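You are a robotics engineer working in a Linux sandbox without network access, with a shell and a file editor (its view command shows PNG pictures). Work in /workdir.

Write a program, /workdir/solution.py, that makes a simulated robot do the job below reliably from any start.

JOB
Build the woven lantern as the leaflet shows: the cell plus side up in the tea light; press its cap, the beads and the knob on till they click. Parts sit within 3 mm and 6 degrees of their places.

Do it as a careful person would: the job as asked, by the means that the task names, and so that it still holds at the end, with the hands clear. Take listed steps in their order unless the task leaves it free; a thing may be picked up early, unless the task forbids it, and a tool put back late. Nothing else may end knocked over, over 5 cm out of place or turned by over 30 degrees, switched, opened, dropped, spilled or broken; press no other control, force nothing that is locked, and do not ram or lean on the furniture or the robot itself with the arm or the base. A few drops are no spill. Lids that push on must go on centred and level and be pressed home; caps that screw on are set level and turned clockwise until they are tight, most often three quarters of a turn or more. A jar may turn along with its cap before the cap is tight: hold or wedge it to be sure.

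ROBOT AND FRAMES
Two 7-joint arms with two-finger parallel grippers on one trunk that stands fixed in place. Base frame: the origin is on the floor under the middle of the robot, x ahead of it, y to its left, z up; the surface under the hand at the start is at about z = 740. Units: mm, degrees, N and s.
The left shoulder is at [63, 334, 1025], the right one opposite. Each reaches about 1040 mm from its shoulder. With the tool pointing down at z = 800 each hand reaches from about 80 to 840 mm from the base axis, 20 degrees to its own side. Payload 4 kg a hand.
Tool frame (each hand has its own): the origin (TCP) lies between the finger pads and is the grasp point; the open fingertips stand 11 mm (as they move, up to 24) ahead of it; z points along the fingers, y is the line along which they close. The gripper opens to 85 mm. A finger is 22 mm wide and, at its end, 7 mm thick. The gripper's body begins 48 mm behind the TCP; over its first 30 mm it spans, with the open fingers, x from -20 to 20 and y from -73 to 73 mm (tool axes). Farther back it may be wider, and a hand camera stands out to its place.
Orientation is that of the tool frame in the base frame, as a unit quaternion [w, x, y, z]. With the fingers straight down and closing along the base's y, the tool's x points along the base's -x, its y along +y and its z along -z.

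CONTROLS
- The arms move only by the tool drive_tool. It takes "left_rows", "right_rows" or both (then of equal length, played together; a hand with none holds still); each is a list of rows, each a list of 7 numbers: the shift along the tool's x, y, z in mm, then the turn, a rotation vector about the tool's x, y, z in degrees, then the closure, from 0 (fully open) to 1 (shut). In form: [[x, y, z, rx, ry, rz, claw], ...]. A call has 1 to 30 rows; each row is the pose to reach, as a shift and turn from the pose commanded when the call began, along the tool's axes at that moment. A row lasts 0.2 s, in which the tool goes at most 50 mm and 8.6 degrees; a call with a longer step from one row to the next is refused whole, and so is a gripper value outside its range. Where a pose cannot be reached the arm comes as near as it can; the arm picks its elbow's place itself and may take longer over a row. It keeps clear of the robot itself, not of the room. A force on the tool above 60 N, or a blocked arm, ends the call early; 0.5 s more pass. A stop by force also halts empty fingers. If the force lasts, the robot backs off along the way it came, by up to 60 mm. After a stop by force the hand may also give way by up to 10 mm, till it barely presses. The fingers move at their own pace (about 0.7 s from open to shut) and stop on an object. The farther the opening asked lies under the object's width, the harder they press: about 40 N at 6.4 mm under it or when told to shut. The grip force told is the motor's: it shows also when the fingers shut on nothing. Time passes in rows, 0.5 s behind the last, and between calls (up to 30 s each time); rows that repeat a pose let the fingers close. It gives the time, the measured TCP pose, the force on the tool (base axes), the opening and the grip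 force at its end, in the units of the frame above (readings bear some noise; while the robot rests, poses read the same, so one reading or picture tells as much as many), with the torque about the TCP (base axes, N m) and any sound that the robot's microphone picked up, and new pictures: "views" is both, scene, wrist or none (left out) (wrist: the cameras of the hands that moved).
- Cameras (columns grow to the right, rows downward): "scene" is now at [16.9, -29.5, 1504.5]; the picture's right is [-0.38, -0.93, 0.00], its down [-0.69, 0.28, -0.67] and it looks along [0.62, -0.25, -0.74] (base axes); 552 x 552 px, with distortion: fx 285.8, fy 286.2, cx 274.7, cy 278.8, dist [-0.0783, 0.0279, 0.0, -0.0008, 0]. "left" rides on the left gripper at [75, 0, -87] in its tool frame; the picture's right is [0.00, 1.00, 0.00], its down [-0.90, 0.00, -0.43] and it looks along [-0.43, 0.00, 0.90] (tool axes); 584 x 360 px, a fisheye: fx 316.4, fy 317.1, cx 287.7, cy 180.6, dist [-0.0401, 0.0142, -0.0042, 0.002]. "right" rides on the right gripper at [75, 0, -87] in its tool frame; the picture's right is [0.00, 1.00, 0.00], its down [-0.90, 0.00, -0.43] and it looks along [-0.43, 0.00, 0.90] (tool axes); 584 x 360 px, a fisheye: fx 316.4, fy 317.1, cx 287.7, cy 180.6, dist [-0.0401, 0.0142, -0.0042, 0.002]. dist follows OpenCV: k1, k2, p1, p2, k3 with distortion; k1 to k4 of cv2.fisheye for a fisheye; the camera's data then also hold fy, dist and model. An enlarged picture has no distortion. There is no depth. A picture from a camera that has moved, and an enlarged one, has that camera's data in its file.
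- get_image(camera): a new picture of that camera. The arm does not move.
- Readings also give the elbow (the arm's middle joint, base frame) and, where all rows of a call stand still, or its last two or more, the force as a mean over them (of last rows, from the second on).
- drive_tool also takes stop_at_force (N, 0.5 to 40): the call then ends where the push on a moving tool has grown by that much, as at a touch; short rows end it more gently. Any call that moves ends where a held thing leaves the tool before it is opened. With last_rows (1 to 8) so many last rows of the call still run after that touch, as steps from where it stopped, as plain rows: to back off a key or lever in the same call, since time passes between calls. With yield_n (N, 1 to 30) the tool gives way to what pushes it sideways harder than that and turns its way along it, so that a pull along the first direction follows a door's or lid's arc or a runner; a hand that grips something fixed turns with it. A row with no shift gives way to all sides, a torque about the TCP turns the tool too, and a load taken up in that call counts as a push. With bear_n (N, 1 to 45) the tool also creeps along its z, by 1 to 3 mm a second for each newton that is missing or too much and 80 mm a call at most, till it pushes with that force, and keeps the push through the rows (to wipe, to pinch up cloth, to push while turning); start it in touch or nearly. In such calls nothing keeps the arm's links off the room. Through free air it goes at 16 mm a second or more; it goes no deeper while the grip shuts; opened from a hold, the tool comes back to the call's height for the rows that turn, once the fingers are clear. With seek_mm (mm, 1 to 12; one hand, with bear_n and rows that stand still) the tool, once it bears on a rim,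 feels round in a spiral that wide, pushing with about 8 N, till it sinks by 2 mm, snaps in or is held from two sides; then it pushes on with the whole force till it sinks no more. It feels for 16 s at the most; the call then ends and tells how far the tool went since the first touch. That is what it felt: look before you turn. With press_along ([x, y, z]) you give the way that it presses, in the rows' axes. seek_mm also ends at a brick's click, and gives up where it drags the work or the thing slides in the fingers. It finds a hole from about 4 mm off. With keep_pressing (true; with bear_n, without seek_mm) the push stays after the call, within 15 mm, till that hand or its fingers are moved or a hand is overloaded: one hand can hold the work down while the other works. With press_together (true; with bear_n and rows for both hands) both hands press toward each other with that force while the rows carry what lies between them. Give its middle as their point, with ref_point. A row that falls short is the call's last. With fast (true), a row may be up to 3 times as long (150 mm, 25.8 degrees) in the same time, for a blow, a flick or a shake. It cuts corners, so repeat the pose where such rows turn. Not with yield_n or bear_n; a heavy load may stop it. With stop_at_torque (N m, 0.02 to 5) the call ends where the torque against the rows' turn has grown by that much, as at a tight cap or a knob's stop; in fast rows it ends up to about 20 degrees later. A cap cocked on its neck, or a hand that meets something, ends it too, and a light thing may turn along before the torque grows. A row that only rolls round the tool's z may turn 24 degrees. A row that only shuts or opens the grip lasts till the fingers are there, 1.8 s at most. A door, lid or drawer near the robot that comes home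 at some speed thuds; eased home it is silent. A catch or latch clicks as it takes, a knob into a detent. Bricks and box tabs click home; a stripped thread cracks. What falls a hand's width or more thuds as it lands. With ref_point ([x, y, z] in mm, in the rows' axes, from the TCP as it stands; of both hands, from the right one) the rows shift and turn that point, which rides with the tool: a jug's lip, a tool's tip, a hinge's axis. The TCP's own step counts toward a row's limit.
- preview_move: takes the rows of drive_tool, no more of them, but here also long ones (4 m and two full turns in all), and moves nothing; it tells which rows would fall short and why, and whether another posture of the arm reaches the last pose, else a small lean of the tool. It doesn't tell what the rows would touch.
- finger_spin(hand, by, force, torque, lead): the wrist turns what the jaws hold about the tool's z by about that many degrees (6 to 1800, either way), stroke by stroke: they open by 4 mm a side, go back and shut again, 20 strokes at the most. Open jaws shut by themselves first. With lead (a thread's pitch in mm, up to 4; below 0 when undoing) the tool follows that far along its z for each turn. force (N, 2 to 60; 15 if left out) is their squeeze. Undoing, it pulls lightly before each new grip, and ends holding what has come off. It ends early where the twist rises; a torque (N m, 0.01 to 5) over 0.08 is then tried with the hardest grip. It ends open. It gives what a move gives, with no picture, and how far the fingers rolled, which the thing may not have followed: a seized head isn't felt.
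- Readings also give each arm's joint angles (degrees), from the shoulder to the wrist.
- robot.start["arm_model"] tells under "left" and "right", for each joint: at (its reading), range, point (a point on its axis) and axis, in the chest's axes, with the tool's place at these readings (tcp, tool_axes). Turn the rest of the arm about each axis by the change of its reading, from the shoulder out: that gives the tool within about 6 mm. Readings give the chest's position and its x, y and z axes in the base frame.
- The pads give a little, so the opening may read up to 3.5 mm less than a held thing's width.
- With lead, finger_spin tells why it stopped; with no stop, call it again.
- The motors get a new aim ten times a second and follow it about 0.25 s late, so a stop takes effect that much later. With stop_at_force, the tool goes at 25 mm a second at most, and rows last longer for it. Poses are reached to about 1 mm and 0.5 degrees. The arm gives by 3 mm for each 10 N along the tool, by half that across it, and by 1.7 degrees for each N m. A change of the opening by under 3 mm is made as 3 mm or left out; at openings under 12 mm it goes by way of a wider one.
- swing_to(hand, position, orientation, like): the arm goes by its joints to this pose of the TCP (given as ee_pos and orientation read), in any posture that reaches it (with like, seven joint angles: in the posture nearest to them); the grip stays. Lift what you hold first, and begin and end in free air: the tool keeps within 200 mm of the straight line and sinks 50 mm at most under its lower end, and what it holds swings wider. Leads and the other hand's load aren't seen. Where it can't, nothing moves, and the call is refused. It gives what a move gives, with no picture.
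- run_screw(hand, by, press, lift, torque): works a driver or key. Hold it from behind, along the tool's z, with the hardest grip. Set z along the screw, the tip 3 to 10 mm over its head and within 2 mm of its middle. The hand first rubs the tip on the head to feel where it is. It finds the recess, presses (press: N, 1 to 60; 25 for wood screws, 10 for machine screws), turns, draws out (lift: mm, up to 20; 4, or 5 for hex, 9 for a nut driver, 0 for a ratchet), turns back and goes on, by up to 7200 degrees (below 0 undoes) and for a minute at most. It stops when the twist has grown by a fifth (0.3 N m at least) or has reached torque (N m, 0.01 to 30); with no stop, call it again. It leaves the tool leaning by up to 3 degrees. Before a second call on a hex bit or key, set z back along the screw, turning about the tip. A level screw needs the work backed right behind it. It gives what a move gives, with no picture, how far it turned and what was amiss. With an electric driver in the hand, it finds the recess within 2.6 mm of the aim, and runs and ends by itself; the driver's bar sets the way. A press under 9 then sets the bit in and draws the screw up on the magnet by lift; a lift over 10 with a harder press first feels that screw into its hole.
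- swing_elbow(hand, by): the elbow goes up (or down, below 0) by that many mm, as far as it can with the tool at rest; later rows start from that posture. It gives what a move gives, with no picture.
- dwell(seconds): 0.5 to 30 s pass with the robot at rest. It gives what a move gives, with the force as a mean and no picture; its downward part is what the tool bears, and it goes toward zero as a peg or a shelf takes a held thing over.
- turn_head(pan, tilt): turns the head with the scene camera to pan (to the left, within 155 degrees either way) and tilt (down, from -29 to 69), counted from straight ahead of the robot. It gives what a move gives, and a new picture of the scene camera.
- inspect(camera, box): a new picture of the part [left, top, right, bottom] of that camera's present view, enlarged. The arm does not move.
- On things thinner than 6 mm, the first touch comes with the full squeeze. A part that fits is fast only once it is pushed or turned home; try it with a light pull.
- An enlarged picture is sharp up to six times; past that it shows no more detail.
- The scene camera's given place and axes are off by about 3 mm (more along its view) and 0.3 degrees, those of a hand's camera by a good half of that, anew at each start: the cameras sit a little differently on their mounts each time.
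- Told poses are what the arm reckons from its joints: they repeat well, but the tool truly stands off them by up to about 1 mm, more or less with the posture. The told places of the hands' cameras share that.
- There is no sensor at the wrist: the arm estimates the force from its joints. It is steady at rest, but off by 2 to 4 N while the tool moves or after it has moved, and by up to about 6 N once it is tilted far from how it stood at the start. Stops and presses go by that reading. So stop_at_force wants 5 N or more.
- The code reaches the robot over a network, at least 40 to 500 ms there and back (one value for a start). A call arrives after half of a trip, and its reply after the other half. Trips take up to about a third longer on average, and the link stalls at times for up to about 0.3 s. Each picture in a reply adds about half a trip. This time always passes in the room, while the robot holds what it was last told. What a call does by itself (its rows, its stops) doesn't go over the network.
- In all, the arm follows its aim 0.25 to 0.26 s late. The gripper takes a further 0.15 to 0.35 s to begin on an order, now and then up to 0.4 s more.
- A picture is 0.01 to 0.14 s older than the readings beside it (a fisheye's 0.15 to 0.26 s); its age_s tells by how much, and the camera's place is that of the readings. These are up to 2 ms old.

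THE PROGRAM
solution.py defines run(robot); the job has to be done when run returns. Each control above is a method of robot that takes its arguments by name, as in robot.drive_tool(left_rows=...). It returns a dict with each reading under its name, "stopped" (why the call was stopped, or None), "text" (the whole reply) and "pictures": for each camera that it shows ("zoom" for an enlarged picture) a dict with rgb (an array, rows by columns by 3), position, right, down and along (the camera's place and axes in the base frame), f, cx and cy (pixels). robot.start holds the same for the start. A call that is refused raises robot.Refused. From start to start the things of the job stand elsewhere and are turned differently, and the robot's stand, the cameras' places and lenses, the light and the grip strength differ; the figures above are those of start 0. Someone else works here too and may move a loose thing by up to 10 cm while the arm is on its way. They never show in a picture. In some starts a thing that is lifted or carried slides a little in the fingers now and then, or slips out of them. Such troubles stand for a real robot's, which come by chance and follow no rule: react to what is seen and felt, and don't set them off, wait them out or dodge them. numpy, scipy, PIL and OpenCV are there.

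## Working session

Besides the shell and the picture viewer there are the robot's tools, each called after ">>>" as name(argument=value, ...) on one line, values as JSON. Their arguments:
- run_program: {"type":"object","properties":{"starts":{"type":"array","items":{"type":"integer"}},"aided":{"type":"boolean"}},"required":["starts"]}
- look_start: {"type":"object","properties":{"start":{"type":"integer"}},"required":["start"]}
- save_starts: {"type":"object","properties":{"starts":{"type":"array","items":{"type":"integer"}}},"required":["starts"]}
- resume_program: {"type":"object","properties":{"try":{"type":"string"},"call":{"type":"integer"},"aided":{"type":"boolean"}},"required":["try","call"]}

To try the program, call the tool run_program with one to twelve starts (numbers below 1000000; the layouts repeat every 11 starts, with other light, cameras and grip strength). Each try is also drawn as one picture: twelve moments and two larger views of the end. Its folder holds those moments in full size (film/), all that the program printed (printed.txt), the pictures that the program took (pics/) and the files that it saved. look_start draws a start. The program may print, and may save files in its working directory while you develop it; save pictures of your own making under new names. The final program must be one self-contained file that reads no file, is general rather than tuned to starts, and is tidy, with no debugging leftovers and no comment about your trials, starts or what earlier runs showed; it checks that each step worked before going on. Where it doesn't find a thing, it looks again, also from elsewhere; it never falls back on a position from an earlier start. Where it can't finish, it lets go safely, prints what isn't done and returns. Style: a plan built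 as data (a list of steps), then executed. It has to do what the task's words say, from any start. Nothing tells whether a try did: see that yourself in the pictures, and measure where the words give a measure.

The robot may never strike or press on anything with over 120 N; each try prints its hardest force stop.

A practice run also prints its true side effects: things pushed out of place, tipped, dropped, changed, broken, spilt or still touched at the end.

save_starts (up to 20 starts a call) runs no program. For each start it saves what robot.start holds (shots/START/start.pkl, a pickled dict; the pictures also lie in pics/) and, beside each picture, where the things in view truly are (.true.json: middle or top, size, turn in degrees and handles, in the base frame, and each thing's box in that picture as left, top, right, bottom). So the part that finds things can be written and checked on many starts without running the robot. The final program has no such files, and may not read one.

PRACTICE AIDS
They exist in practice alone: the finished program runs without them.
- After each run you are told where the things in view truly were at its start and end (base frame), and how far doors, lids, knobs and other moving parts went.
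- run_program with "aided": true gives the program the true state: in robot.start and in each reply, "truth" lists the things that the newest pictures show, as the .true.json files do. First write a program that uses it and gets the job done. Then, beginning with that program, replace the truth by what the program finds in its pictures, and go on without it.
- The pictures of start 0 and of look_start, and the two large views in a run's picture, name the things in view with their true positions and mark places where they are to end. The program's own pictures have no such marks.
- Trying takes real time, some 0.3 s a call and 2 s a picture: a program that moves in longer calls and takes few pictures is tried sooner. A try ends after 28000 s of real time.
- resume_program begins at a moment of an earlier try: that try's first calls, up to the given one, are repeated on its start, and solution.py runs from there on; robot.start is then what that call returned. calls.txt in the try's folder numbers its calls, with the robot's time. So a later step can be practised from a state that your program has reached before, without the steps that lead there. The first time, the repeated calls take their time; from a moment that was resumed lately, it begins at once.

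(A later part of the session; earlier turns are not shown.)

View /tmp/all.png

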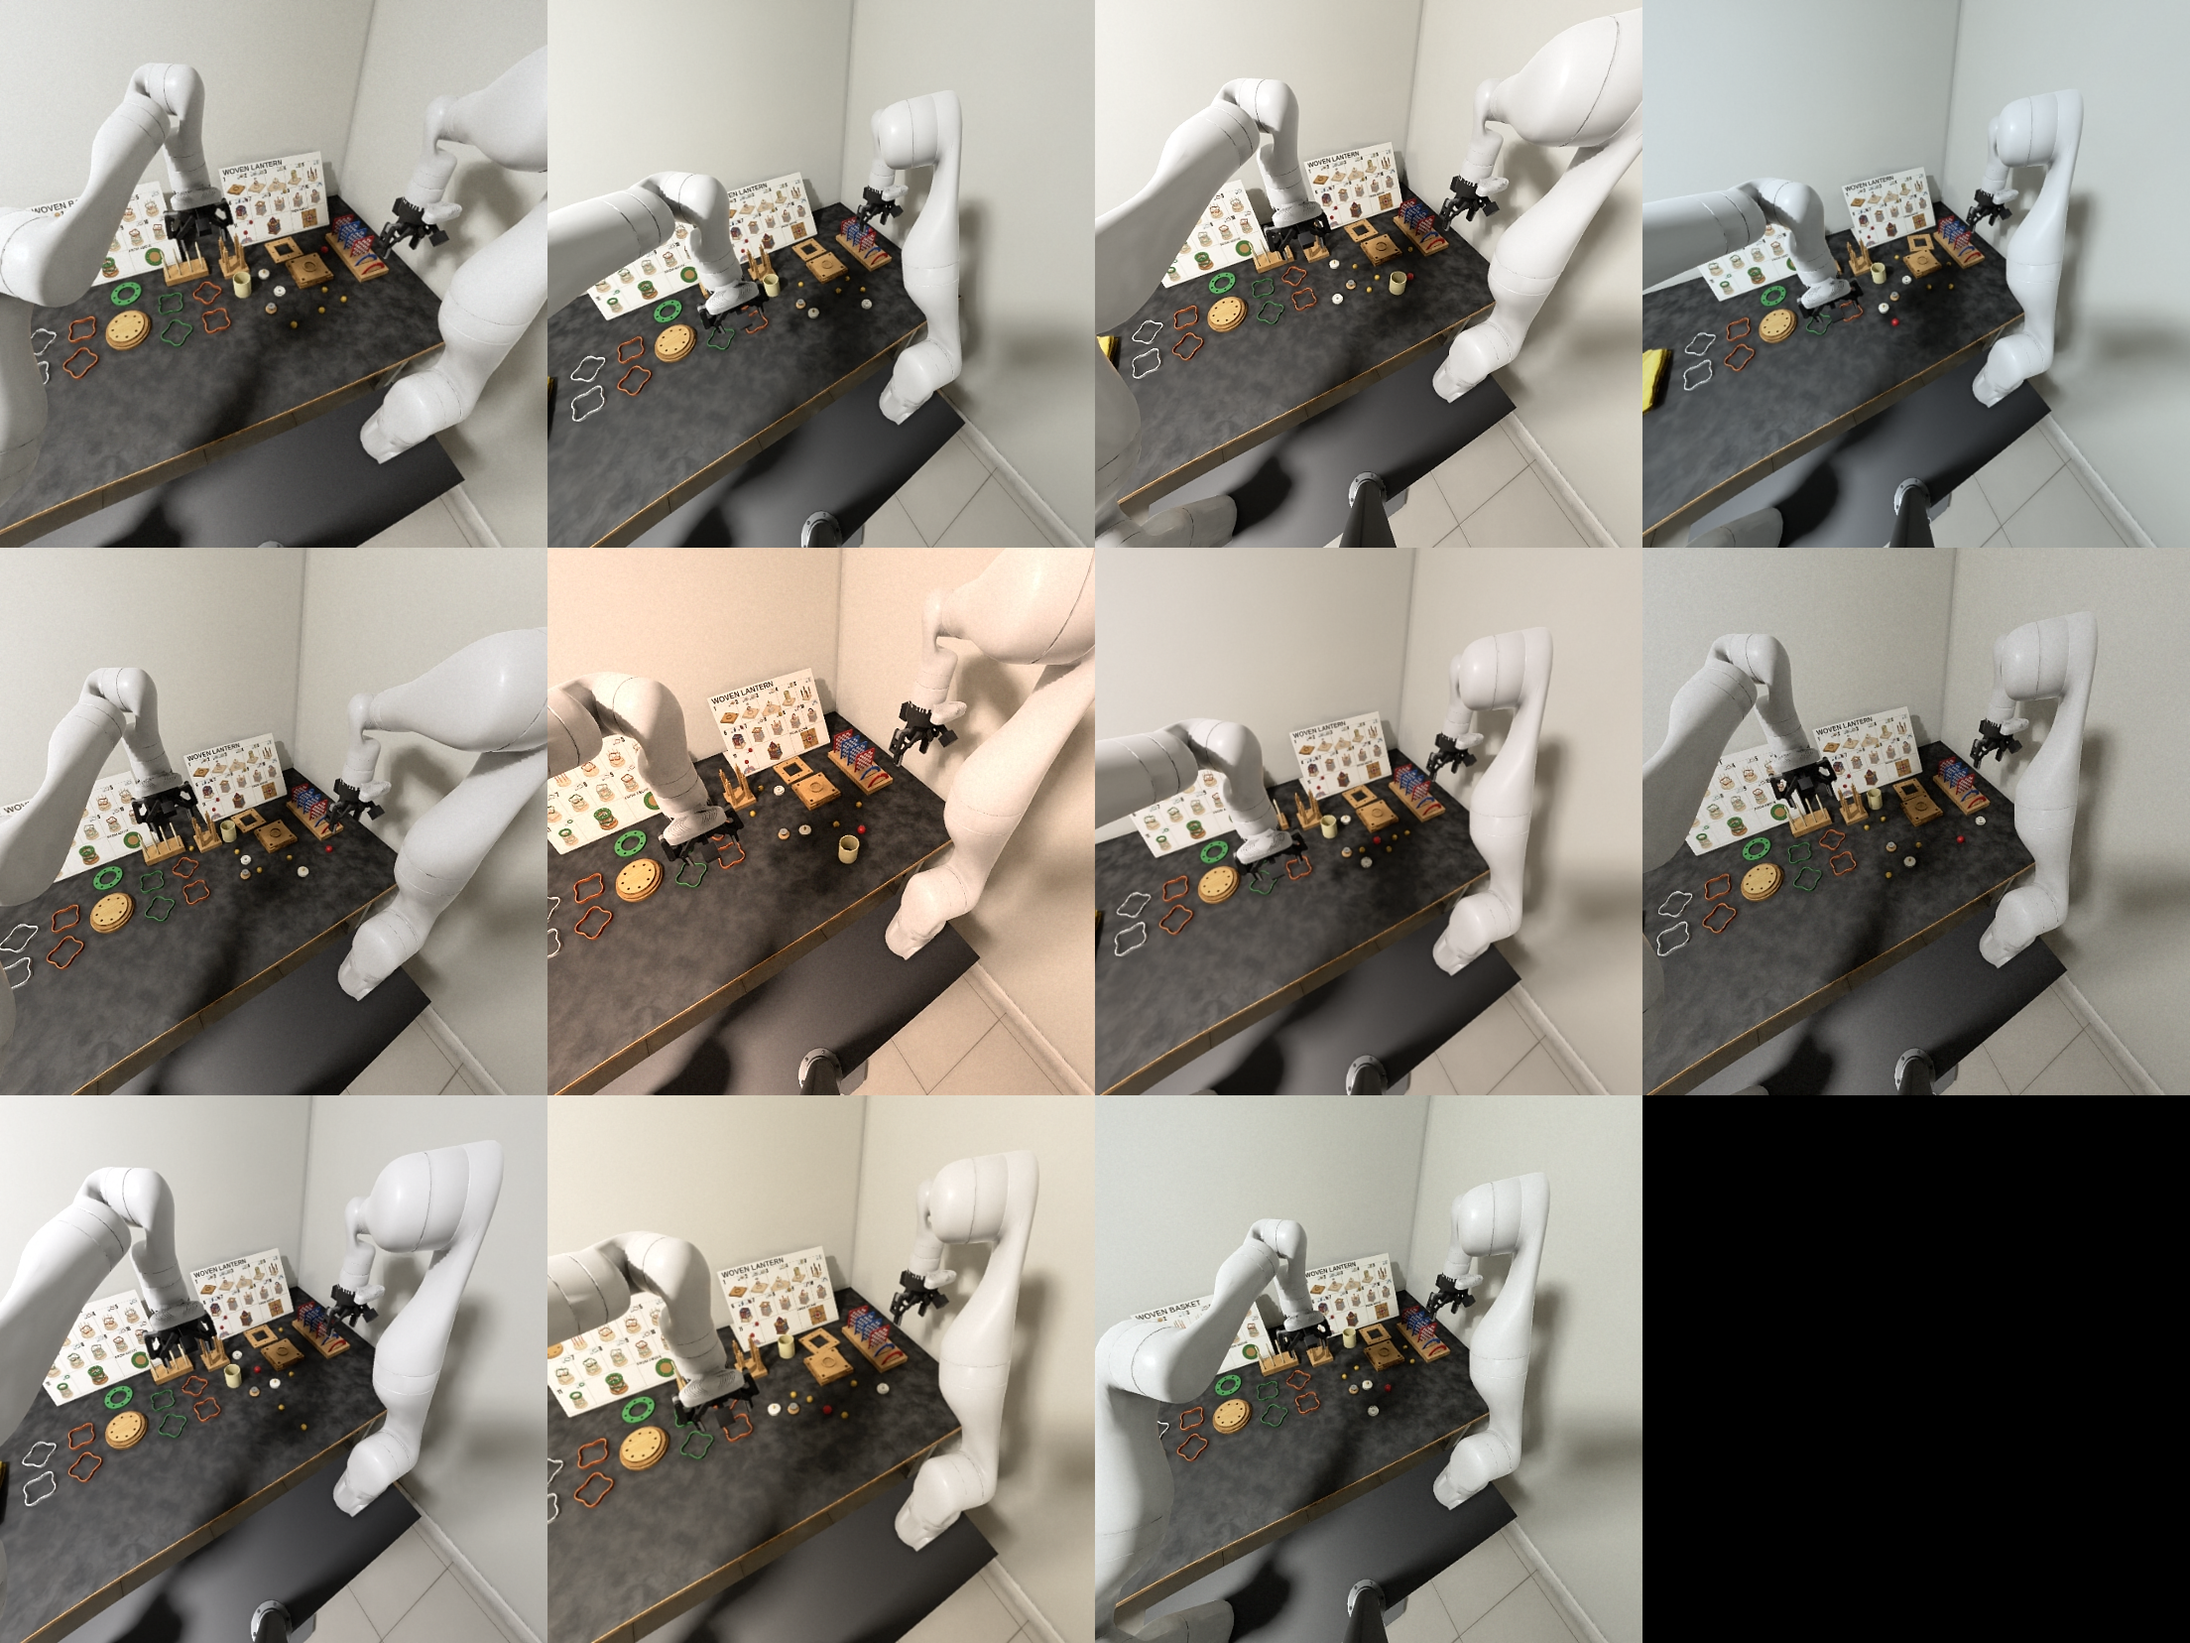

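```bash
mkdir -p /workdir/dev; cd /workdir; cat > dev/lib0.py <<'E'
import numpy as np, pickle
from scipy.spatial.transform import Rotation as Rot
from PIL import Image
def quat(q): return Rot.from_quat([q[1],q[2],q[3],q[0]]).as_matrix()
def down(yaw=0,pitch=0):
    return Rot.from_euler('z',yaw,degrees=True).as_matrix()@np.diag([-1.,1,-1])@Rot.from_euler('y',pitch,degrees=True).as_matrix()
class Arm:
    def __init__(s,robot,side):
        s.r=robot;s.side=side;s.last=robot.start
        s.p=np.array(s.last[side+'_ee_pos'],float);s.R=quat(s.last[side+'_orientation']);s.c=0
    def move(s,p,R=None,c=None,step=45,**kw):
        p=np.array(p,float);R=s.R if R is None else R
        if c is not None: s.c=c
        rv=Rot.from_matrix(s.R.T@R).as_rotvec()
        n=int(max(1,np.ceil(np.linalg.norm(p-s.p)/step),np.ceil(np.degrees(np.linalg.norm(rv))/8)))
        P=[(s.p+(p-s.p)*k/n,s.R@Rot.from_rotvec(rv*k/n).as_matrix()) for k in range(1,n+1)]
        P+=P[-1:]
        while P:
            ch,P=P[:30],P[30:]
            rows=[[*map(float,s.R.T@(a-s.p)),*map(float,Rot.from_matrix(s.R.T@b).as_rotvec(degrees=True)),s.c] for a,b in ch]
            s.last=s.r.drive_tool(**{s.side+'_rows':rows},**kw)
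            s.p,s.R=ch[-1]
        print(s.side,'->',p,s.last[s.side+'_ee_pos'],s.last[s.side+'_contact_force'],s.last[s.side+'_joint angles'],s.last['stopped'],s.last['time'])
        return s.last
E
cat dev/lib0.py > solution.py; cat >> solution.py <<'E'
def run(robot):
    L=Arm(robot,'left');R=Arm(robot,'right')
    L.move([450,300,1080])
    r=robot.inspect(camera='scene',box=[215,145,340,255]); print(r['text'])
    robot.inspect(camera='scene',box=[210,200,400,340])
    R.move([680,-400,1020],down(0,-25))
    r=robot.get_image(camera='right'); print(r['text'])
    for b in ([100,30,300,150],[280,30,480,150],[100,120,300,240],[280,120,480,240],[100,200,300,320],[280,200,480,320]):
        r=robot.inspect(camera='right',box=b)
    print({k:(v if k!='rgb' else v.shape) for k,v in r['pictures']['zoom'].items()})
    print(r.get('truth'))
E
```

```text
(no output)
```

>>> run_program(starts=[0], aided=true)

```text
start 0: the program ran to its end; ended at 8 s after 11 calls; force stops 0; side effects: none; picture: runs/002_start0/film.png
truly, at the start (base frame, mm): tea light body middle [575.0, -280.0, 747.0], turned -9.0 degrees; coin cell middle [520.0, -227.0, 756.0], turned -90.0 degrees; paper shade middle [625.0, -165.0, 775.0], turned -63.0 degrees; grooved post middle [718.0, -140.0, 812.0], turned -90.0 degrees; grooved post middle [772.0, -140.0, 812.0], turned -90.0 degrees; grooved post middle [718.0, -194.0, 812.0], turned -90.0 degrees; grooved post middle [772.0, -194.0, 812.0], turned -90.0 degrees; red woven panel middle [617.0, -627.0, 795.0], turned -90.0 degrees; blue woven panel middle [663.0, -627.0, 795.0], turned -90.0 degrees; red woven panel middle [755.0, -627.0, 795.0], turned -90.0 degrees; blue woven panel middle [709.0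, -627.0, 795.0], turned -90.0 degrees; top frame middle [764.0, -377.0, 744.0], turned 2.0 degrees; red card arch middle [525.0, -627.0, 774.0], turned -90.0 degrees; blue card arch middle [571.0, -627.0, 778.0], turned -90.0 degrees; flame cap middle [670.0, -258.0, 755.0], turned -49.0 degrees; gold bead middle [463.0, -468.0, 749.0], turned -97.0 degrees
truly, at the end (base frame, mm): tea light body middle [575.0, -280.0, 747.0], turned -9.0 degrees; coin cell middle [520.0, -227.0, 756.0], turned -90.0 degrees; paper shade middle [625.0, -165.0, 775.0], turned -63.0 degrees; grooved post middle [718.0, -140.0, 812.0], turned -90.0 degrees; grooved post middle [772.0, -140.0, 812.0], turned -90.0 degrees; grooved post middle [718.0, -194.0, 812.0], turned -90.0 degrees; grooved post middle [772.0, -194.0, 812.0], turned -90.0 degrees; red woven panel middle [617.0, -627.0, 795.0], turned -90.0 degrees; blue woven panel middle [663.0, -627.0, 795.0], turned -90.0 degrees; red woven panel middle [755.0, -627.0, 795.0], turned -90.0 degrees; blue woven panel middle [709.0, -627.0, 795.0], turned -90.0 degrees; top frame middle [764.0, -377.0, 744.0], turned 2.0 degrees; red card arch middle [525.0, -627.0, 774.0], turned -90.0 degrees; blue card arch middle [571.0, -627.0, 778.0], turned -90.0 degrees; flame cap middle [670.0, -258.0, 755.0], turned -49.0 degrees; gold bead middle [463.0, -468.0, 749.0], turned -97.0 degrees
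.e-04,  1.e+00, -6.e-04]), 'down': array([6.337e-01, 5.000e-04, 7.735e-01]), 'along': array([ 7.735e-01, -3.000e-04, -6.337e-01]), 'f': 726.6, 'cx': 19.0, 'cy': 65.2, 'age_s': 0.16, 'rgb': (584, 584, 3)}
[{'name': 'tea light body', 'centre': [575.0, -280.0, 747.0], 'size': [38.0, 38.0, 14.0], 'yaw': -9.0, 'tilt': 0, 'foot_top_z': [740.0, 754.0]}, {'name': 'coin cell', 'centre': [520.0, -227.0, 756.0], 'size': [24.0, 24.0, 5.0], 'yaw': -90.0, 'tilt': 0, 'foot_top_z': [754.0, 759.0]}, {'name': 'paper shade', 'centre': [625.0, -165.0, 775.0], 'size': [57.0, 57.0, 70.0], 'yaw': -63.0, 'tilt': 0, 'foot_top_z': [740.0, 810.0]}, {'name': 'grooved post', 'centre': [718.0, -140.0, 812.0], 'size': [14.0, 14.0, 132.0], 'yaw': -90.0, 'tilt': 0, 'foot_top_z': [746.0, 878.0]}, {'name': 'grooved post', 'centre': [772.0, -140.0, 812.0], 'size': [14.0, 14.0, 132.0], 'yaw': -90.0, 'tilt': 0, 'foot_top_z': [746.0, 878.0]}, {'name': 'grooved post', 'centre': [718.0, -194.0, 812.0], 'size': [14.0, 14.0, 132.0], 'yaw': -90.0, 'tilt': 0, 'foot_top_z': [746.0, 878.0]}, {'name': 'grooved post', 'centre': [772.0, -194.0, 812.0], 'size': [14.0, 14.0, 132.0], 'yaw': -90.0, 'tilt': 0, 'foot_top_z': [746.0, 878.0]}, {'name': 'red woven panel', 'centre': [617.0, -627.0, 795.0], 'size': [85.0, 2.0, 100.0], 'yaw': -90.0, 'tilt': 1, 'foot_top_z': [745.0, 845.0]}, {'name': 'blue woven panel', 'centre': [663.0, -627.0, 795.0], 'size': [85.0, 2.0, 100.0], 'yaw': -90.0, 'tilt': 1, 'foot_top_z': [745.0, 845.0]}, {'name': 'red woven panel', 'centre': [755.0, -627.0, 795.0], 'size': [85.0, 2.0, 100.0], 'yaw': -90.0, 'tilt': 1, 'foot_top_z': [745.0, 845.0]}, {'name': 'blue woven panel', 'centre': [709.0, -627.0, 795.0], 'size': [85.0, 2.0, 100.0], 'yaw': -90.0, 'tilt': 1, 'foot_top_z': [745.0, 845.0]}, {'name':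 'top frame', 'centre': [764.0, -377.0, 744.0], 'size': [116.0, 116.0, 8.0], 'yaw': 2.0, 'tilt': 0, 'foot_top_z': [740.0, 748.0]}, {'name': 'red card arch', 'centre': [525.0, -627.0, 774.0], 'size': [102.0, 3.0, 57.0], 'yaw': -90.0, 'tilt': 0, 'foot_top_z': [745.0, 802.0]}, {'name': 'blue card arch', 'centre': [571.0, -627.0, 778.0], 'size': [102.0, 3.0, 67.0], 'yaw': -90.0, 'tilt': 0, 'foot_top_z': [745.0, 812.0]}, {'name': 'flame cap', 'centre': [670.0, -258.0, 755.0], 'size': [39.0, 39.0, 31.0], 'yaw': -49.0, 'tilt': 0, 'foot_top_z': [740.0, 771.0]}, {'name': 'gold bead', 'centre': [463.0, -468.0, 749.0], 'size': [19.0, 19.0, 17.0], 'yaw': -97.0, 'tilt': 0, 'foot_top_z': [740.0, 757.0]}]
```

```bash
cd /workdir; ls -R runs/002_start0; cut -c1-400 runs/002_start0/printed.txt; cat runs/002_start0/calls.txt | cut -c1-200
```

```text
runs/002_start0:
calls.txt
film
film.png
pics
printed.txt
solution.py

runs/002_start0/film:
00_0s.png
01_0s.png
02_0s.png
03_6s.png
04_6s.png
05_6s.png
06_6s.png
07_6s.png
08_6s.png
09_8s.png
10_8s.png
11_8s.png

runs/002_start0/pics:
000_left.json
000_left.png
000_right.json
000_right.png
000_scene.json
000_scene.png
002_zoom.json
002_zoom.png
003_zoom.json
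003_zoom.png
006_right.json
006_right.png
007_zoom.json
007_zoom.png
008_zoom.json
008_zoom.png
009_zoom.json
009_zoom.png
010_zoom.json
010_zoom.png
011_zoom.json
011_zoom.png
012_zoom.json
012_zoom.png
left -> [ 450.  300. 1080.] [449.5, 299.9, 1079.7] [1.1, 0.4, 0.0] [3.1, 10.9, -1.4, 88.0, 0.2, 81.0, 175.4] None 2.9
4.33 times; it has an f, cx and cy of its own
right -> [ 680. -400. 1020.] [679.8, -400.0, 1019.9] [-0.6, -2.0, 2.2] [7.5, 28.4, 25.3, 81.3, -22.7, 49.5, -156.1] None 6.1
taken
{'position': array([ 575.8, -399.5, 1066.7]), 'right': array([-1.e-04,  1.e+00, -6.e-04]), 'down': array([6.337e-01, 5.000e-04, 7.735e-01]), 'along': array([ 7.735e-01, -3.000e-04, -6.337e-01]), 'f': 726.6, 'cx': 19.0, 'cy': 65.2, 'age_s': 0.16, 'rgb': (584, 584, 3)}
[{'name': 'tea light body', 'centre': [575.0, -280.0, 747.0], 'size': [38.0, 38.0, 14.0], 'yaw': -9.0, 'tilt': 0, 'foot_top_z': [740.0, 754.0]}, {'name': 'coin cell', 'centre': [520.0, -227.0, 756.0], 'size': [24.0, 24.0, 5.0], 'yaw': -90.0, 'tilt': 0, 'foot_top_z': [754.0, 759.0]}, {'name': 'paper shade', 'centre': [625.0, -165.0, 775.0], 'size': [57.0, 57.0, 70.0], 'yaw': -63.0, 'tilt': 0, 'foot
1 2.9 s drive_tool
2 3.1 s inspect
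3 3.3 s inspect
4 6.1 s drive_tool
5 6.2 s get_image
6 6.5 s inspect
7 6.7 s inspect
8 6.9 s inspect
9 7.2 s inspect
10 7.4 s inspect
11 7.7 s inspect
```

View /workdir/runs/002_start0/film.png

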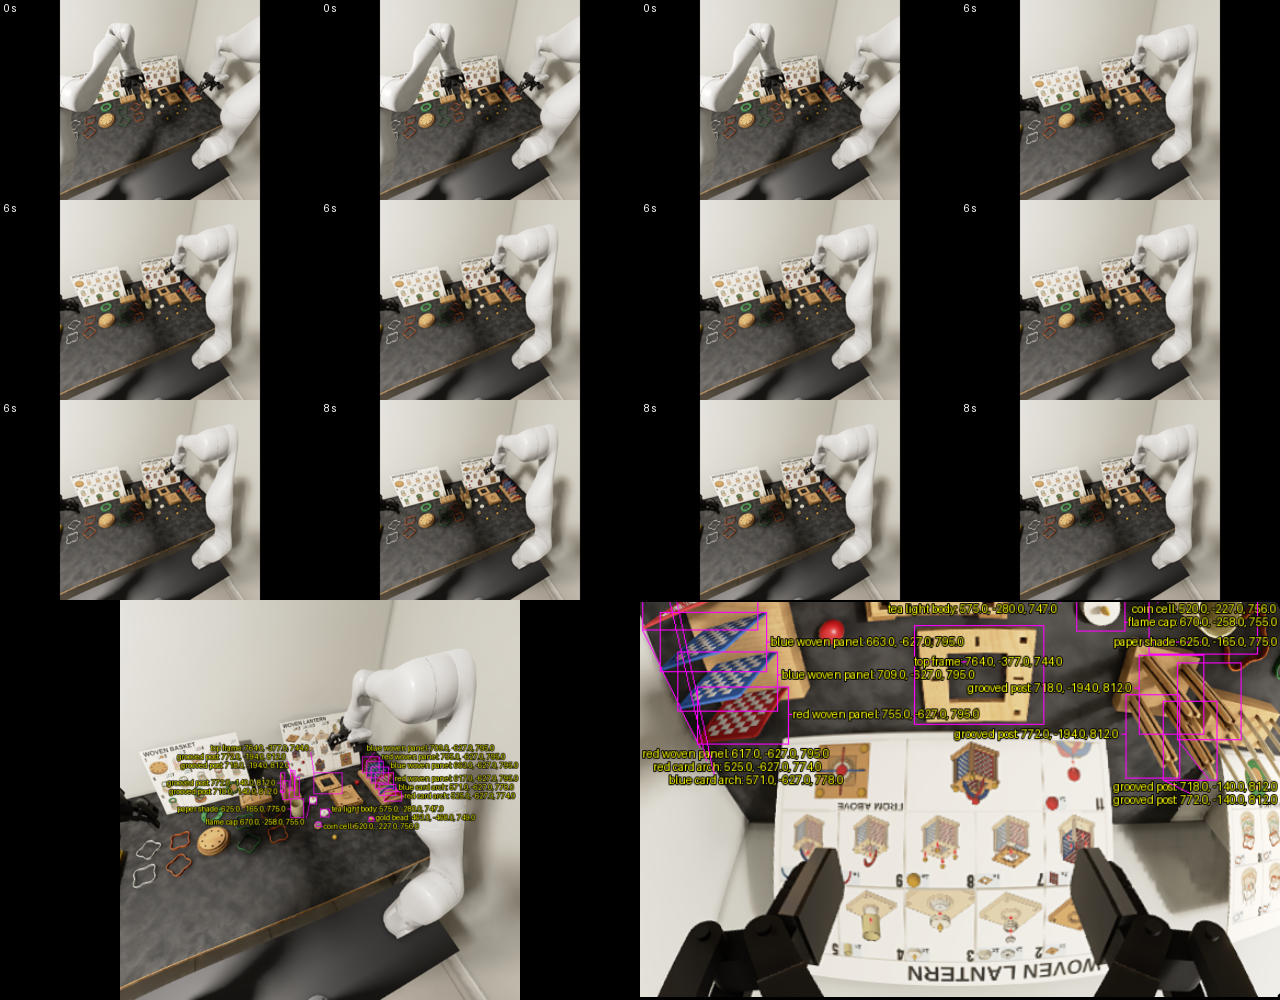

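View /workdir/runs/002_start0/pics/002_zoom.png

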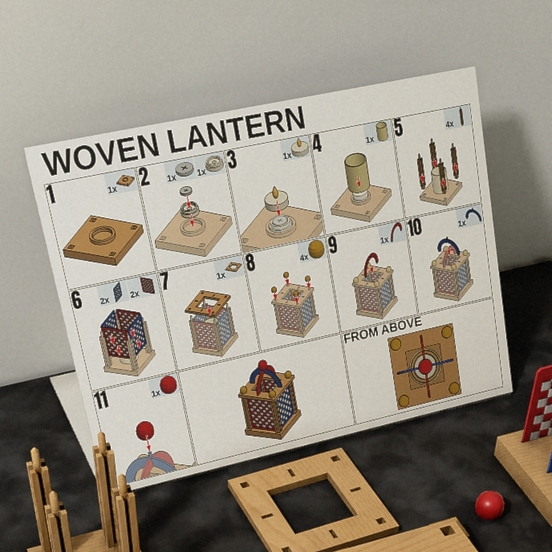

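```bash
cd /workdir; cat > dev/mont.py <<'E'
import sys
from PIL import Image, ImageDraw
# usage: mont.py out cols scale rot files...
out,cols,sc,rot=sys.argv[1],int(sys.argv[2]),float(sys.argv[3]),int(sys.argv[4])
fs=sys.argv[5:]
ims=[Image.open(f).convert('RGB').rotate(rot,expand=True) for f in fs]
ims=[i.resize((int(i.width*sc),int(i.height*sc)),Image.LANCZOS) for i in ims]
w=max(i.width for i in ims);h=max(i.height for i in ims)
W=Image.new('RGB',(w*cols,h*((len(ims)+cols-1)//cols)))
for k,i in enumerate(ims):
    ImageDraw.Draw(i).text((3,3),fs[k].split('/')[-1],fill=(0,255,0))
    W.paste(i,(w*(k%cols),h*(k//cols)))
W.save(out)
E
python3 dev/mont.py /tmp/m.png 3 1 180 runs/002_start0/pics/0{07,08,09,10,11,12}_zoom.png; cat runs/002_start0/pics/007_zoom.json
```

```text
{"position": [575.9, -399.4, 1066.9], "right": [-0.0002, 1.0, -0.0005], "down": [0.6333, 0.0005, 0.7739], "along": [0.7739, -0.0002, -0.6333], "f": 723.4, "cx": 553.1, "cy": 548.3, "age_s": 0.18}
```

View /tmp/m.png

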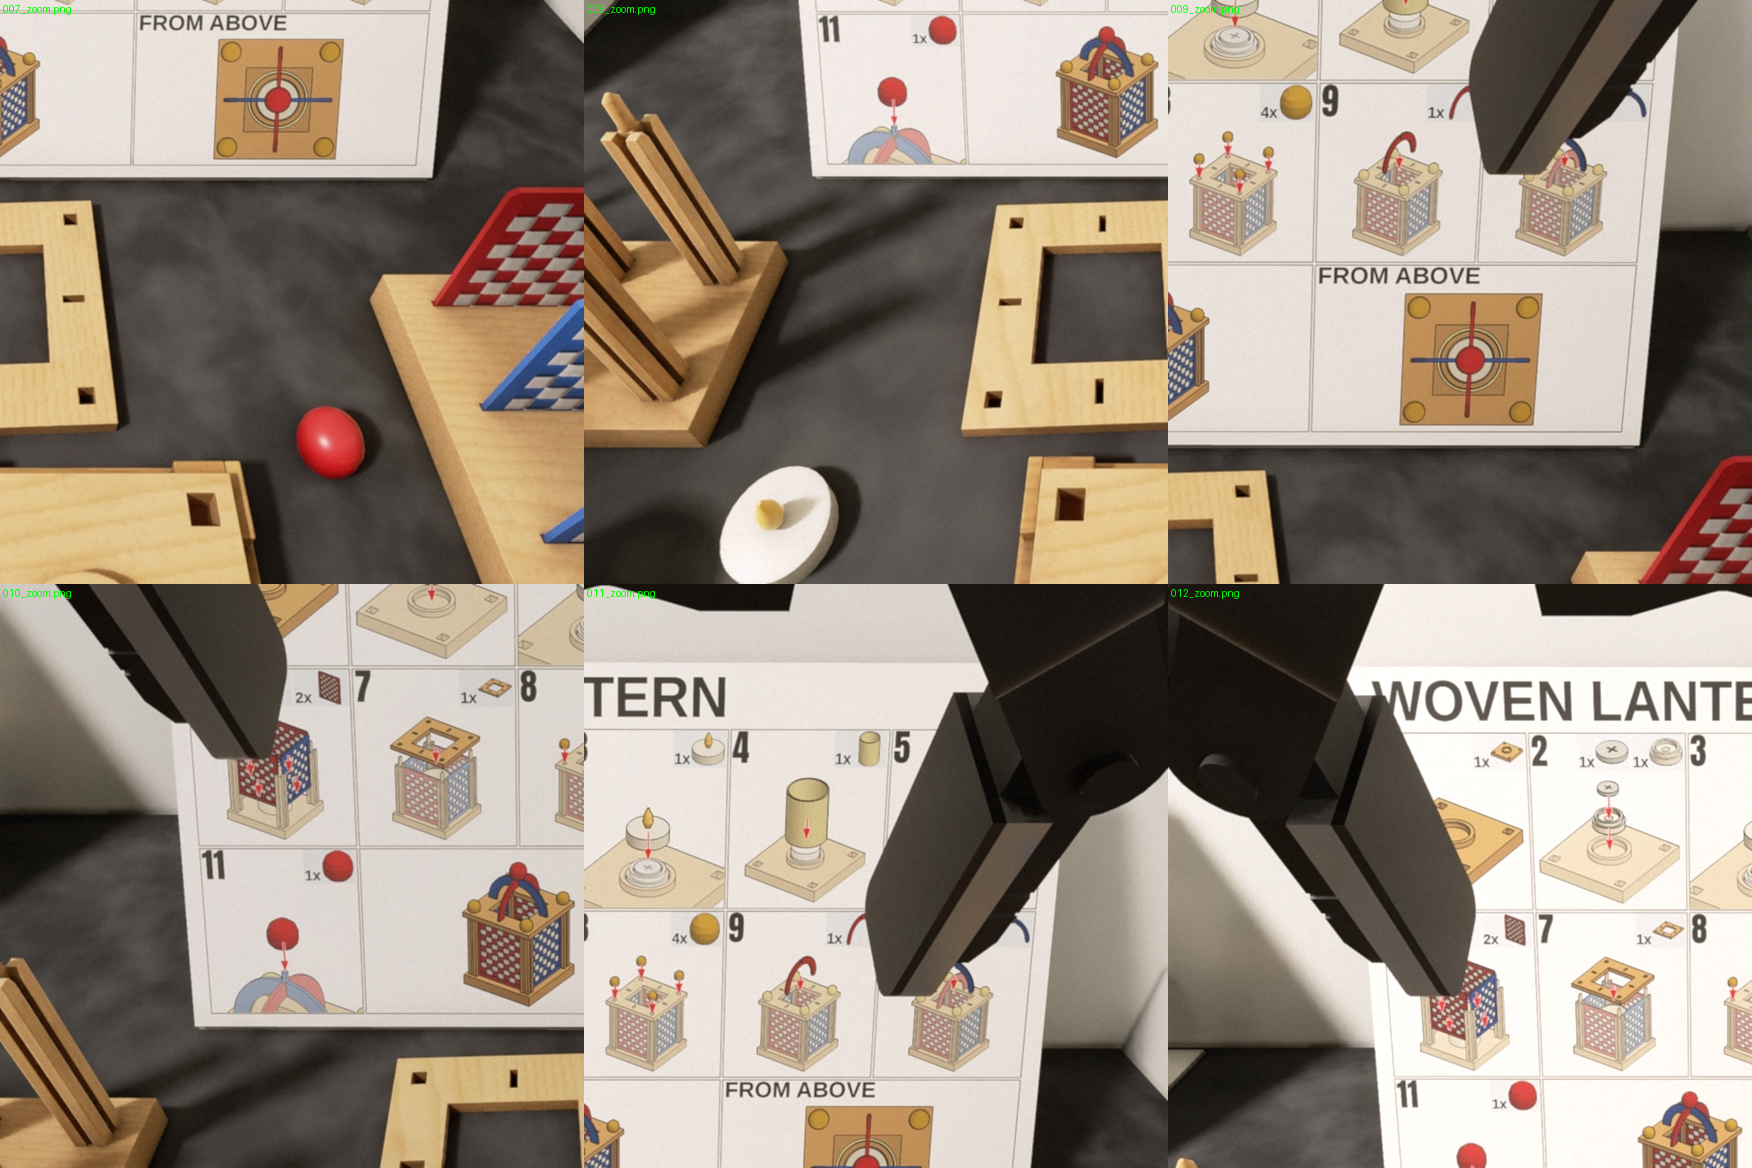

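```bash
cd /workdir; cat >> dev/lib0.py <<'E'
import cv2
def proj(pic,P):
    P=np.atleast_2d(np.array(P,float))-pic['position']
    x,y,z=P@pic['right'],P@pic['down'],P@pic['along']
    a,b=x/z,y/z
    if pic.get('model')=='fisheye':
        r=np.hypot(a,b)+1e-12;t=np.arctan(r);k=pic['dist']
        s=t*(1+k[0]*t**2+k[1]*t**4+k[2]*t**6+k[3]*t**8)/r
        a,b=a*s,b*s
    elif pic.get('model')=='radial':
        k=pic['dist'];r2=a*a+b*b;s=1+k[0]*r2+k[1]*r2*r2
        a,b=a*s,b*s
    return np.c_[pic['f']*a+pic['cx'],pic.get('fy',pic['f'])*b+pic['cy']]
def zoom(robot,cam,pic,P,half):
    u,v=proj(pic,P)[0]
    try:
        r=robot.inspect(camera=cam,box=[float(u-half),float(v-half),float(u+half),float(v+half)])
    except robot.Refused as e:
        print('refused',e);return
    z=r['pictures']['zoom']
    print('zoom',P,round(u),round(v),r['text'],z['f'],z['cx'],z['cy'],z['rgb'].shape)
    return r
CAM=np.array([75.,0,-87]);ALONG=np.array([-.432,0,.902])
def view(arm,P,R,d,half=(50,)):
    p=np.array(P,float)-R@(CAM+ALONG*d)
    arm.move(p,R)
    pic=arm.r.get_image(camera=arm.side)['pictures'][arm.side]
    for h in half: zoom(arm.r,arm.side,pic,P,h)
    return pic
E
cat dev/lib0.py > solution.py; cat >> solution.py <<'E'
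def run(robot):
    L=Arm(robot,'left');R=Arm(robot,'right')
    L.move([450,300,1080])
    R.move([600,-400,1020],down(0,-25))
    view(R,[900,-360,830],down(0,-35),260,(75,))
    view(R,[900,-470,830],down(0,-35),260,(75,))
    view(R,[915,-360,890],down(0,-35),260,(75,))
    view(R,[915,-470,890],down(0,-35),260,(75,))
    view(R,[625,-425,755],down(0,25),260,(110,))
    view(R,[625,-425,755],down(0,-20),260,(110,))
    view(R,[575,-280,747],down(0,25),200,(48,))
    view(R,[575,-280,747],down(0,-30),220,(48,))
    view(R,[520,-227,752],down(0,25),200,(48,))
    view(R,[520,-227,752],down(0,-30),220,(48,))
    view(R,[670,-258,752],down(0,-30),220,(48,))
    view(R,[625,-165,780],down(0,-20),260,(70,))
    view(R,[625,-165,780],down(0,25),260,(70,))
    view(R,[463,-468,749],down(0,-35),220,(48,))
    view(R,[545,-627,780],down(0,-35),260,(90,))
    view(R,[571,-627,790],down(0,0),240,(90,48))
    view(R,[617,-627,810],down(0,-10),260,(90,))
    view(R,[764,-377,748],down(0,25),290,(100,))
    view(R,[718,-194,870],down(0,25),200,(48,))
    view(R,[718,-194,870],down(0,-30),200,(48,))
    view(R,[718,-194,810],down(0,-35),300,(90,))
E
```

```text
(no output)
```

>>> run_program(starts=[0])

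```text
start 0: the program ran to its end; ended at 69 s after 66 calls; force stops 0; side effects: none; picture: runs/003_start0/film.png
truly, at the start (base frame, mm): tea light body middle [575.0, -280.0, 747.0], turned -9.0 degrees; coin cell middle [520.0, -227.0, 756.0], turned -90.0 degrees; paper shade middle [625.0, -165.0, 775.0], turned -63.0 degrees; grooved post middle [718.0, -140.0, 812.0], turned -90.0 degrees; grooved post middle [772.0, -140.0, 812.0], turned -90.0 degrees; grooved post middle [718.0, -194.0, 812.0], turned -90.0 degrees; grooved post middle [772.0, -194.0, 812.0], turned -90.0 degrees; red woven panel middle [617.0, -627.0, 795.0], turned -90.0 degrees; blue woven panel middle [663.0, -627.0, 795.0], turned -90.0 degrees; red woven panel middle [755.0, -627.0, 795.0], turned -90.0 degrees; blue woven panel middle [709.0, -627.0, 795.0], turned -90.0 degrees; top frame middle [764.0, -377.0, 744.0], turned 2.0 degrees; red card arch middle [525.0, -627.0, 774.0], turned -90.0 degrees; blue card arch middle [571.0, -627.0, 778.0], turned -90.0 degrees; flame cap middle [670.0, -258.0, 755.0], turned -49.0 degrees; gold bead middle [463.0, -468.0, 749.0], turned -97.0 degrees
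truly, at the end (base frame, mm): tea light body middle [575.0, -280.0, 747.0], turned -9.0 degrees; coin cell middle [520.0, -227.0, 756.0], turned -90.0 degrees; paper shade middle [625.0, -165.0, 775.0], turned -63.0 degrees; grooved post middle [718.0, -140.0, 812.0], turned -90.0 degrees; grooved post middle [772.0, -140.0, 812.0], turned -90.0 degrees; grooved post middle [718.0, -194.0, 812.0], turned -90.0 degrees; grooved post middle [772.0, -194.0, 812.0], turned -90.0 degrees; red woven panel middle [617.0, -627.0, 795.0], turned -90.0 degrees; blue woven panel middle [663.0, -627.0, 795.0], turned -90.0 degrees; red woven panel middle [755.0, -627.0, 795.0], turned -90.0 degrees; blue woven panel middle [709.0, -627.0, 795.0], turned -90.0 degrees; top frame middle [764.0, -377.0, 744.0], turned 2.0 degrees; red card arch middle [525.0, -627.0, 774.0], turned -90.0 degrees; blue card arch middle [571.0, -627.0, 778.0], turned -90.0 degrees; flame cap middle [670.0, -258.0, 755.0], turned -49.0 degrees; gold bead middle [463.0, -468.0, 749.0], turned -97.0 degrees
 it has an f, cx and cy of its own 1240.2 256.9 440.0 (584, 584, 3)
right -> [ 653.52123936 -165.          929.47063827] [662.3, -170.4, 938.3] [-0.6, -0.8, -1.1] [12.0, 70.9, -24.1, 6.8, -161.0, -117.6, -16.2] None 43.2
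zoom [625, -165, 780] 295 138 3.89 times; it has an f, cx and cy of its own 1232.0 260.7 471.0 (584, 584, 3)
right -> [ 382.66483497 -468.          828.79183203] [450.2, -428.8, 815.0] [0.5, -0.6, 2.6] [-67.9, 54.3, -64.8, 144.8, -44.1, -44.0, -103.0] None 48.7
zoom [463, -468, 749] 209 137 5.37 times; it has an f, cx and cy of its own 1699.8 750.1 547.4 (584, 584, 3)
right -> [ 429.81524982 -627.          879.43543697] [497.2, -587.7, 866.5] [-0.5, -1.1, 1.2] [-68.7, 34.3, -32.7, 119.5, -55.7, 8.0, -81.0] None 51.1
zoom [545, -627, 780] 224 145 2.79 times; it has an f, cx and cy of its own 883.2 505.7 414.9 (584, 584, 3)
right -> [ 542.32 -627.    919.48] [609.6, -587.0, 907.3] [-0.7, -2.7, 0.2] [-14.0, 47.6, 25.1, 62.3, -19.4, 73.4, -143.0] None 54.0
zoom [571, -627, 790] 226 94 2.58 times; it has an f, cx and cy of its own 817.0 496.8 573.2 (584, 584, 3)
zoom [571, -627, 790] 226 94 5.18 times; it has an f, cx and cy of its own 1638.1 646.0 782.1 (584, 584, 3)
right -> [ 554.63039549 -627.          948.79828973] [620.6, -587.3, 936.7] [-1.4, -1.6, 0.8] [-14.9, 41.0, 23.5, 70.3, -22.9, 63.8, -139.3] None 56.0
zoom [617, -627, 810] 230 111 2.70 times; it has an f, cx and cy of its own 853.2 486.2 522.4 (584, 584, 3)
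right -> [ 792.2115406  -377.          927.47245966] [724.1, -477.3, 927.8] [-1.2, -0.8, 0.3] [-11.6, 71.9, 28.0, 2.4, -26.6, 110.4, -166.9] None 59.0
zoom [764, -377, 748] 392 183 2.32 times; it has an f, cx and cy of its own 735.2 -9.7 284.4 (584, 584, 3)
right -> [ 747.14063687 -194.          959.46699549] [670.2, -294.6, 942.1] [0.4, -1.9, -0.8] [13.9, 51.8, 30.2, 48.1, -22.7, 89.2, -171.8] None 61.9
zoom [718, -194, 870] 435 251 4.13 times; it has an f, cx and cy of its own 1307.1 -427.7 -62.4 (584, 584, 3)
right -> [ 661.4273104  -194.          945.18677271] [595.1, -295.0, 899.1] [0.4, -1.3, 3.1] [-17.2, 32.9, -31.6, 132.6, -30.1, -38.5, -148.7] None 65.7
zoom [718, -194, 870] 414 221 4.72 times; it has an f, cx and cy of its own 1493.9 -377.3 69.9 (584, 584, 3)
right -> [ 567.96566467 -194.          929.07904191] [541.9, -295.6, 868.1] [-0.7, -0.8, 2.4] [-30.8, 54.2, -58.1, 144.8, -34.2, -72.7, -135.5] None 68.3
zoom [718, -194, 810] 392 188 2.61 times; it has an f, cx and cy of its own 827.3 -38.3 267.8 (584, 584, 3)
```

```bash
cd /workdir; grep -- '->' runs/003_start0/printed.txt | cut -c1-200 | head -16; cd runs/003_start0/pics; F=$(ls *zoom.png); python3 /workdir/dev/mont.py /tmp/m.png 2 1.3 180 $(echo $F | cut -d' ' -f1-4);  python3 /workdir/dev/mont.py /tmp/m2.png 3 1 180 $(echo $F | cut -d' ' -f5-13); python3 /workdir/dev/mont.py /tmp/m3.png 3 1 180 $(echo $F | cut -d' ' -f14-22)
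```

```text
left -> [ 450.  300. 1080.] [449.5, 299.9, 1079.7] [1.1, 0.4, 0.0] [3.1, 10.9, -1.4, 88.0, 0.2, 81.0, 175.4] None 2.9
right -> [ 600. -400. 1020.] [599.6, -400.1, 1020.1] [0.7, -3.1, 0.6] [8.7, 18.0, 24.8, 96.8, -19.2, 43.6, -155.3] None 5.1
right -> [ 784.81524982 -360.          929.43543697] [784.7, -359.7, 929.5] [0.0, -2.2, 1.6] [7.3, 41.7, 18.8, 79.6, -31.3, 27.9, -153.2] None 7.2
right -> [ 784.81524982 -470.          929.43543697] [785.0, -470.6, 929.2] [0.4, -1.2, 1.7] [-8.3, 43.4, 11.6, 75.1, -32.0, 31.4, -142.6] None 9.2
right -> [ 799.81524982 -360.          989.43543697] [799.6, -359.7, 990.1] [1.2, -0.8, 1.9] [8.2, 40.2, 21.8, 70.9, -27.1, 38.1, -159.0] None 11.3
right -> [ 799.81524982 -470.          989.43543697] [799.8, -470.4, 990.3] [0.7, -1.5, 0.7] [-6.4, 42.0, 15.6, 66.3, -29.2, 41.5, -148.3] None 13.4
right -> [ 653.52123936 -425.          904.47063827] [670.8, -430.6, 914.9] [0.3, -1.8, -1.2] [-7.9, 72.3, 5.7, 7.0, -2.6, 117.9, -170.1] None 16.6
right -> [ 539.47585985 -425.          880.85926367] [561.0, -431.3, 876.6] [-1.3, -1.1, 2.1] [-18.6, 26.1, -3.4, 117.5, -30.8, 11.3, -135.1] None 20.2
right -> [ 604.14063687 -280.          836.46699549] [631.1, -285.8, 840.8] [-0.5, -1.9, 0.0] [10.7, 60.5, 19.5, 48.7, -16.2, 90.1, -175.6] None 23.1
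right -> [ 501.92485091 -280.          833.489871  ] [529.7, -285.6, 824.2] [0.9, -1.2, 2.5] [-12.1, 36.8, -28.2, 136.4, -36.0, -35.0, -147.5] None 26.9
right -> [ 549.14063687 -227.          841.46699549] [575.2, -233.0, 838.3] [-0.2, -0.8, -1.3] [30.2, 59.8, 49.4, 65.4, -38.4, 89.2, -164.4] None 31.0
right -> [ 446.92485091 -227.          838.489871  ] [475.1, -232.9, 822.1] [-0.1, -2.0, 0.8] [56.0, 38.9, 46.3, 144.9, -157.5, 32.6, -48.4] None 35.3
right -> [ 596.92485091 -258.          838.489871  ] [623.4, -264.2, 841.8] [-0.8, -0.9, 0.7] [31.5, 37.7, 30.6, 119.6, -136.5, 15.4, -58.5] None 37.6
right -> [ 539.47585985 -165.          905.85926367] [557.1, -171.0, 900.8] [0.3, -2.7, 1.3] [20.7, 24.9, -4.8, 112.9, -140.2, -21.3, -59.6] None 39.8
right -> [ 653.52123936 -165.          929.47063827] [662.3, -170.4, 938.3] [-0.6, -0.8, -1.1] [12.0, 70.9, -24.1, 6.8, -161.0, -117.6, -16.2] None 43.2
right -> [ 382.66483497 -468.          828.79183203] [450.2, -428.8, 815.0] [0.5, -0.6, 2.6] [-67.9, 54.3, -64.8, 144.8, -44.1, -44.0, -103.0] None 48.7
```

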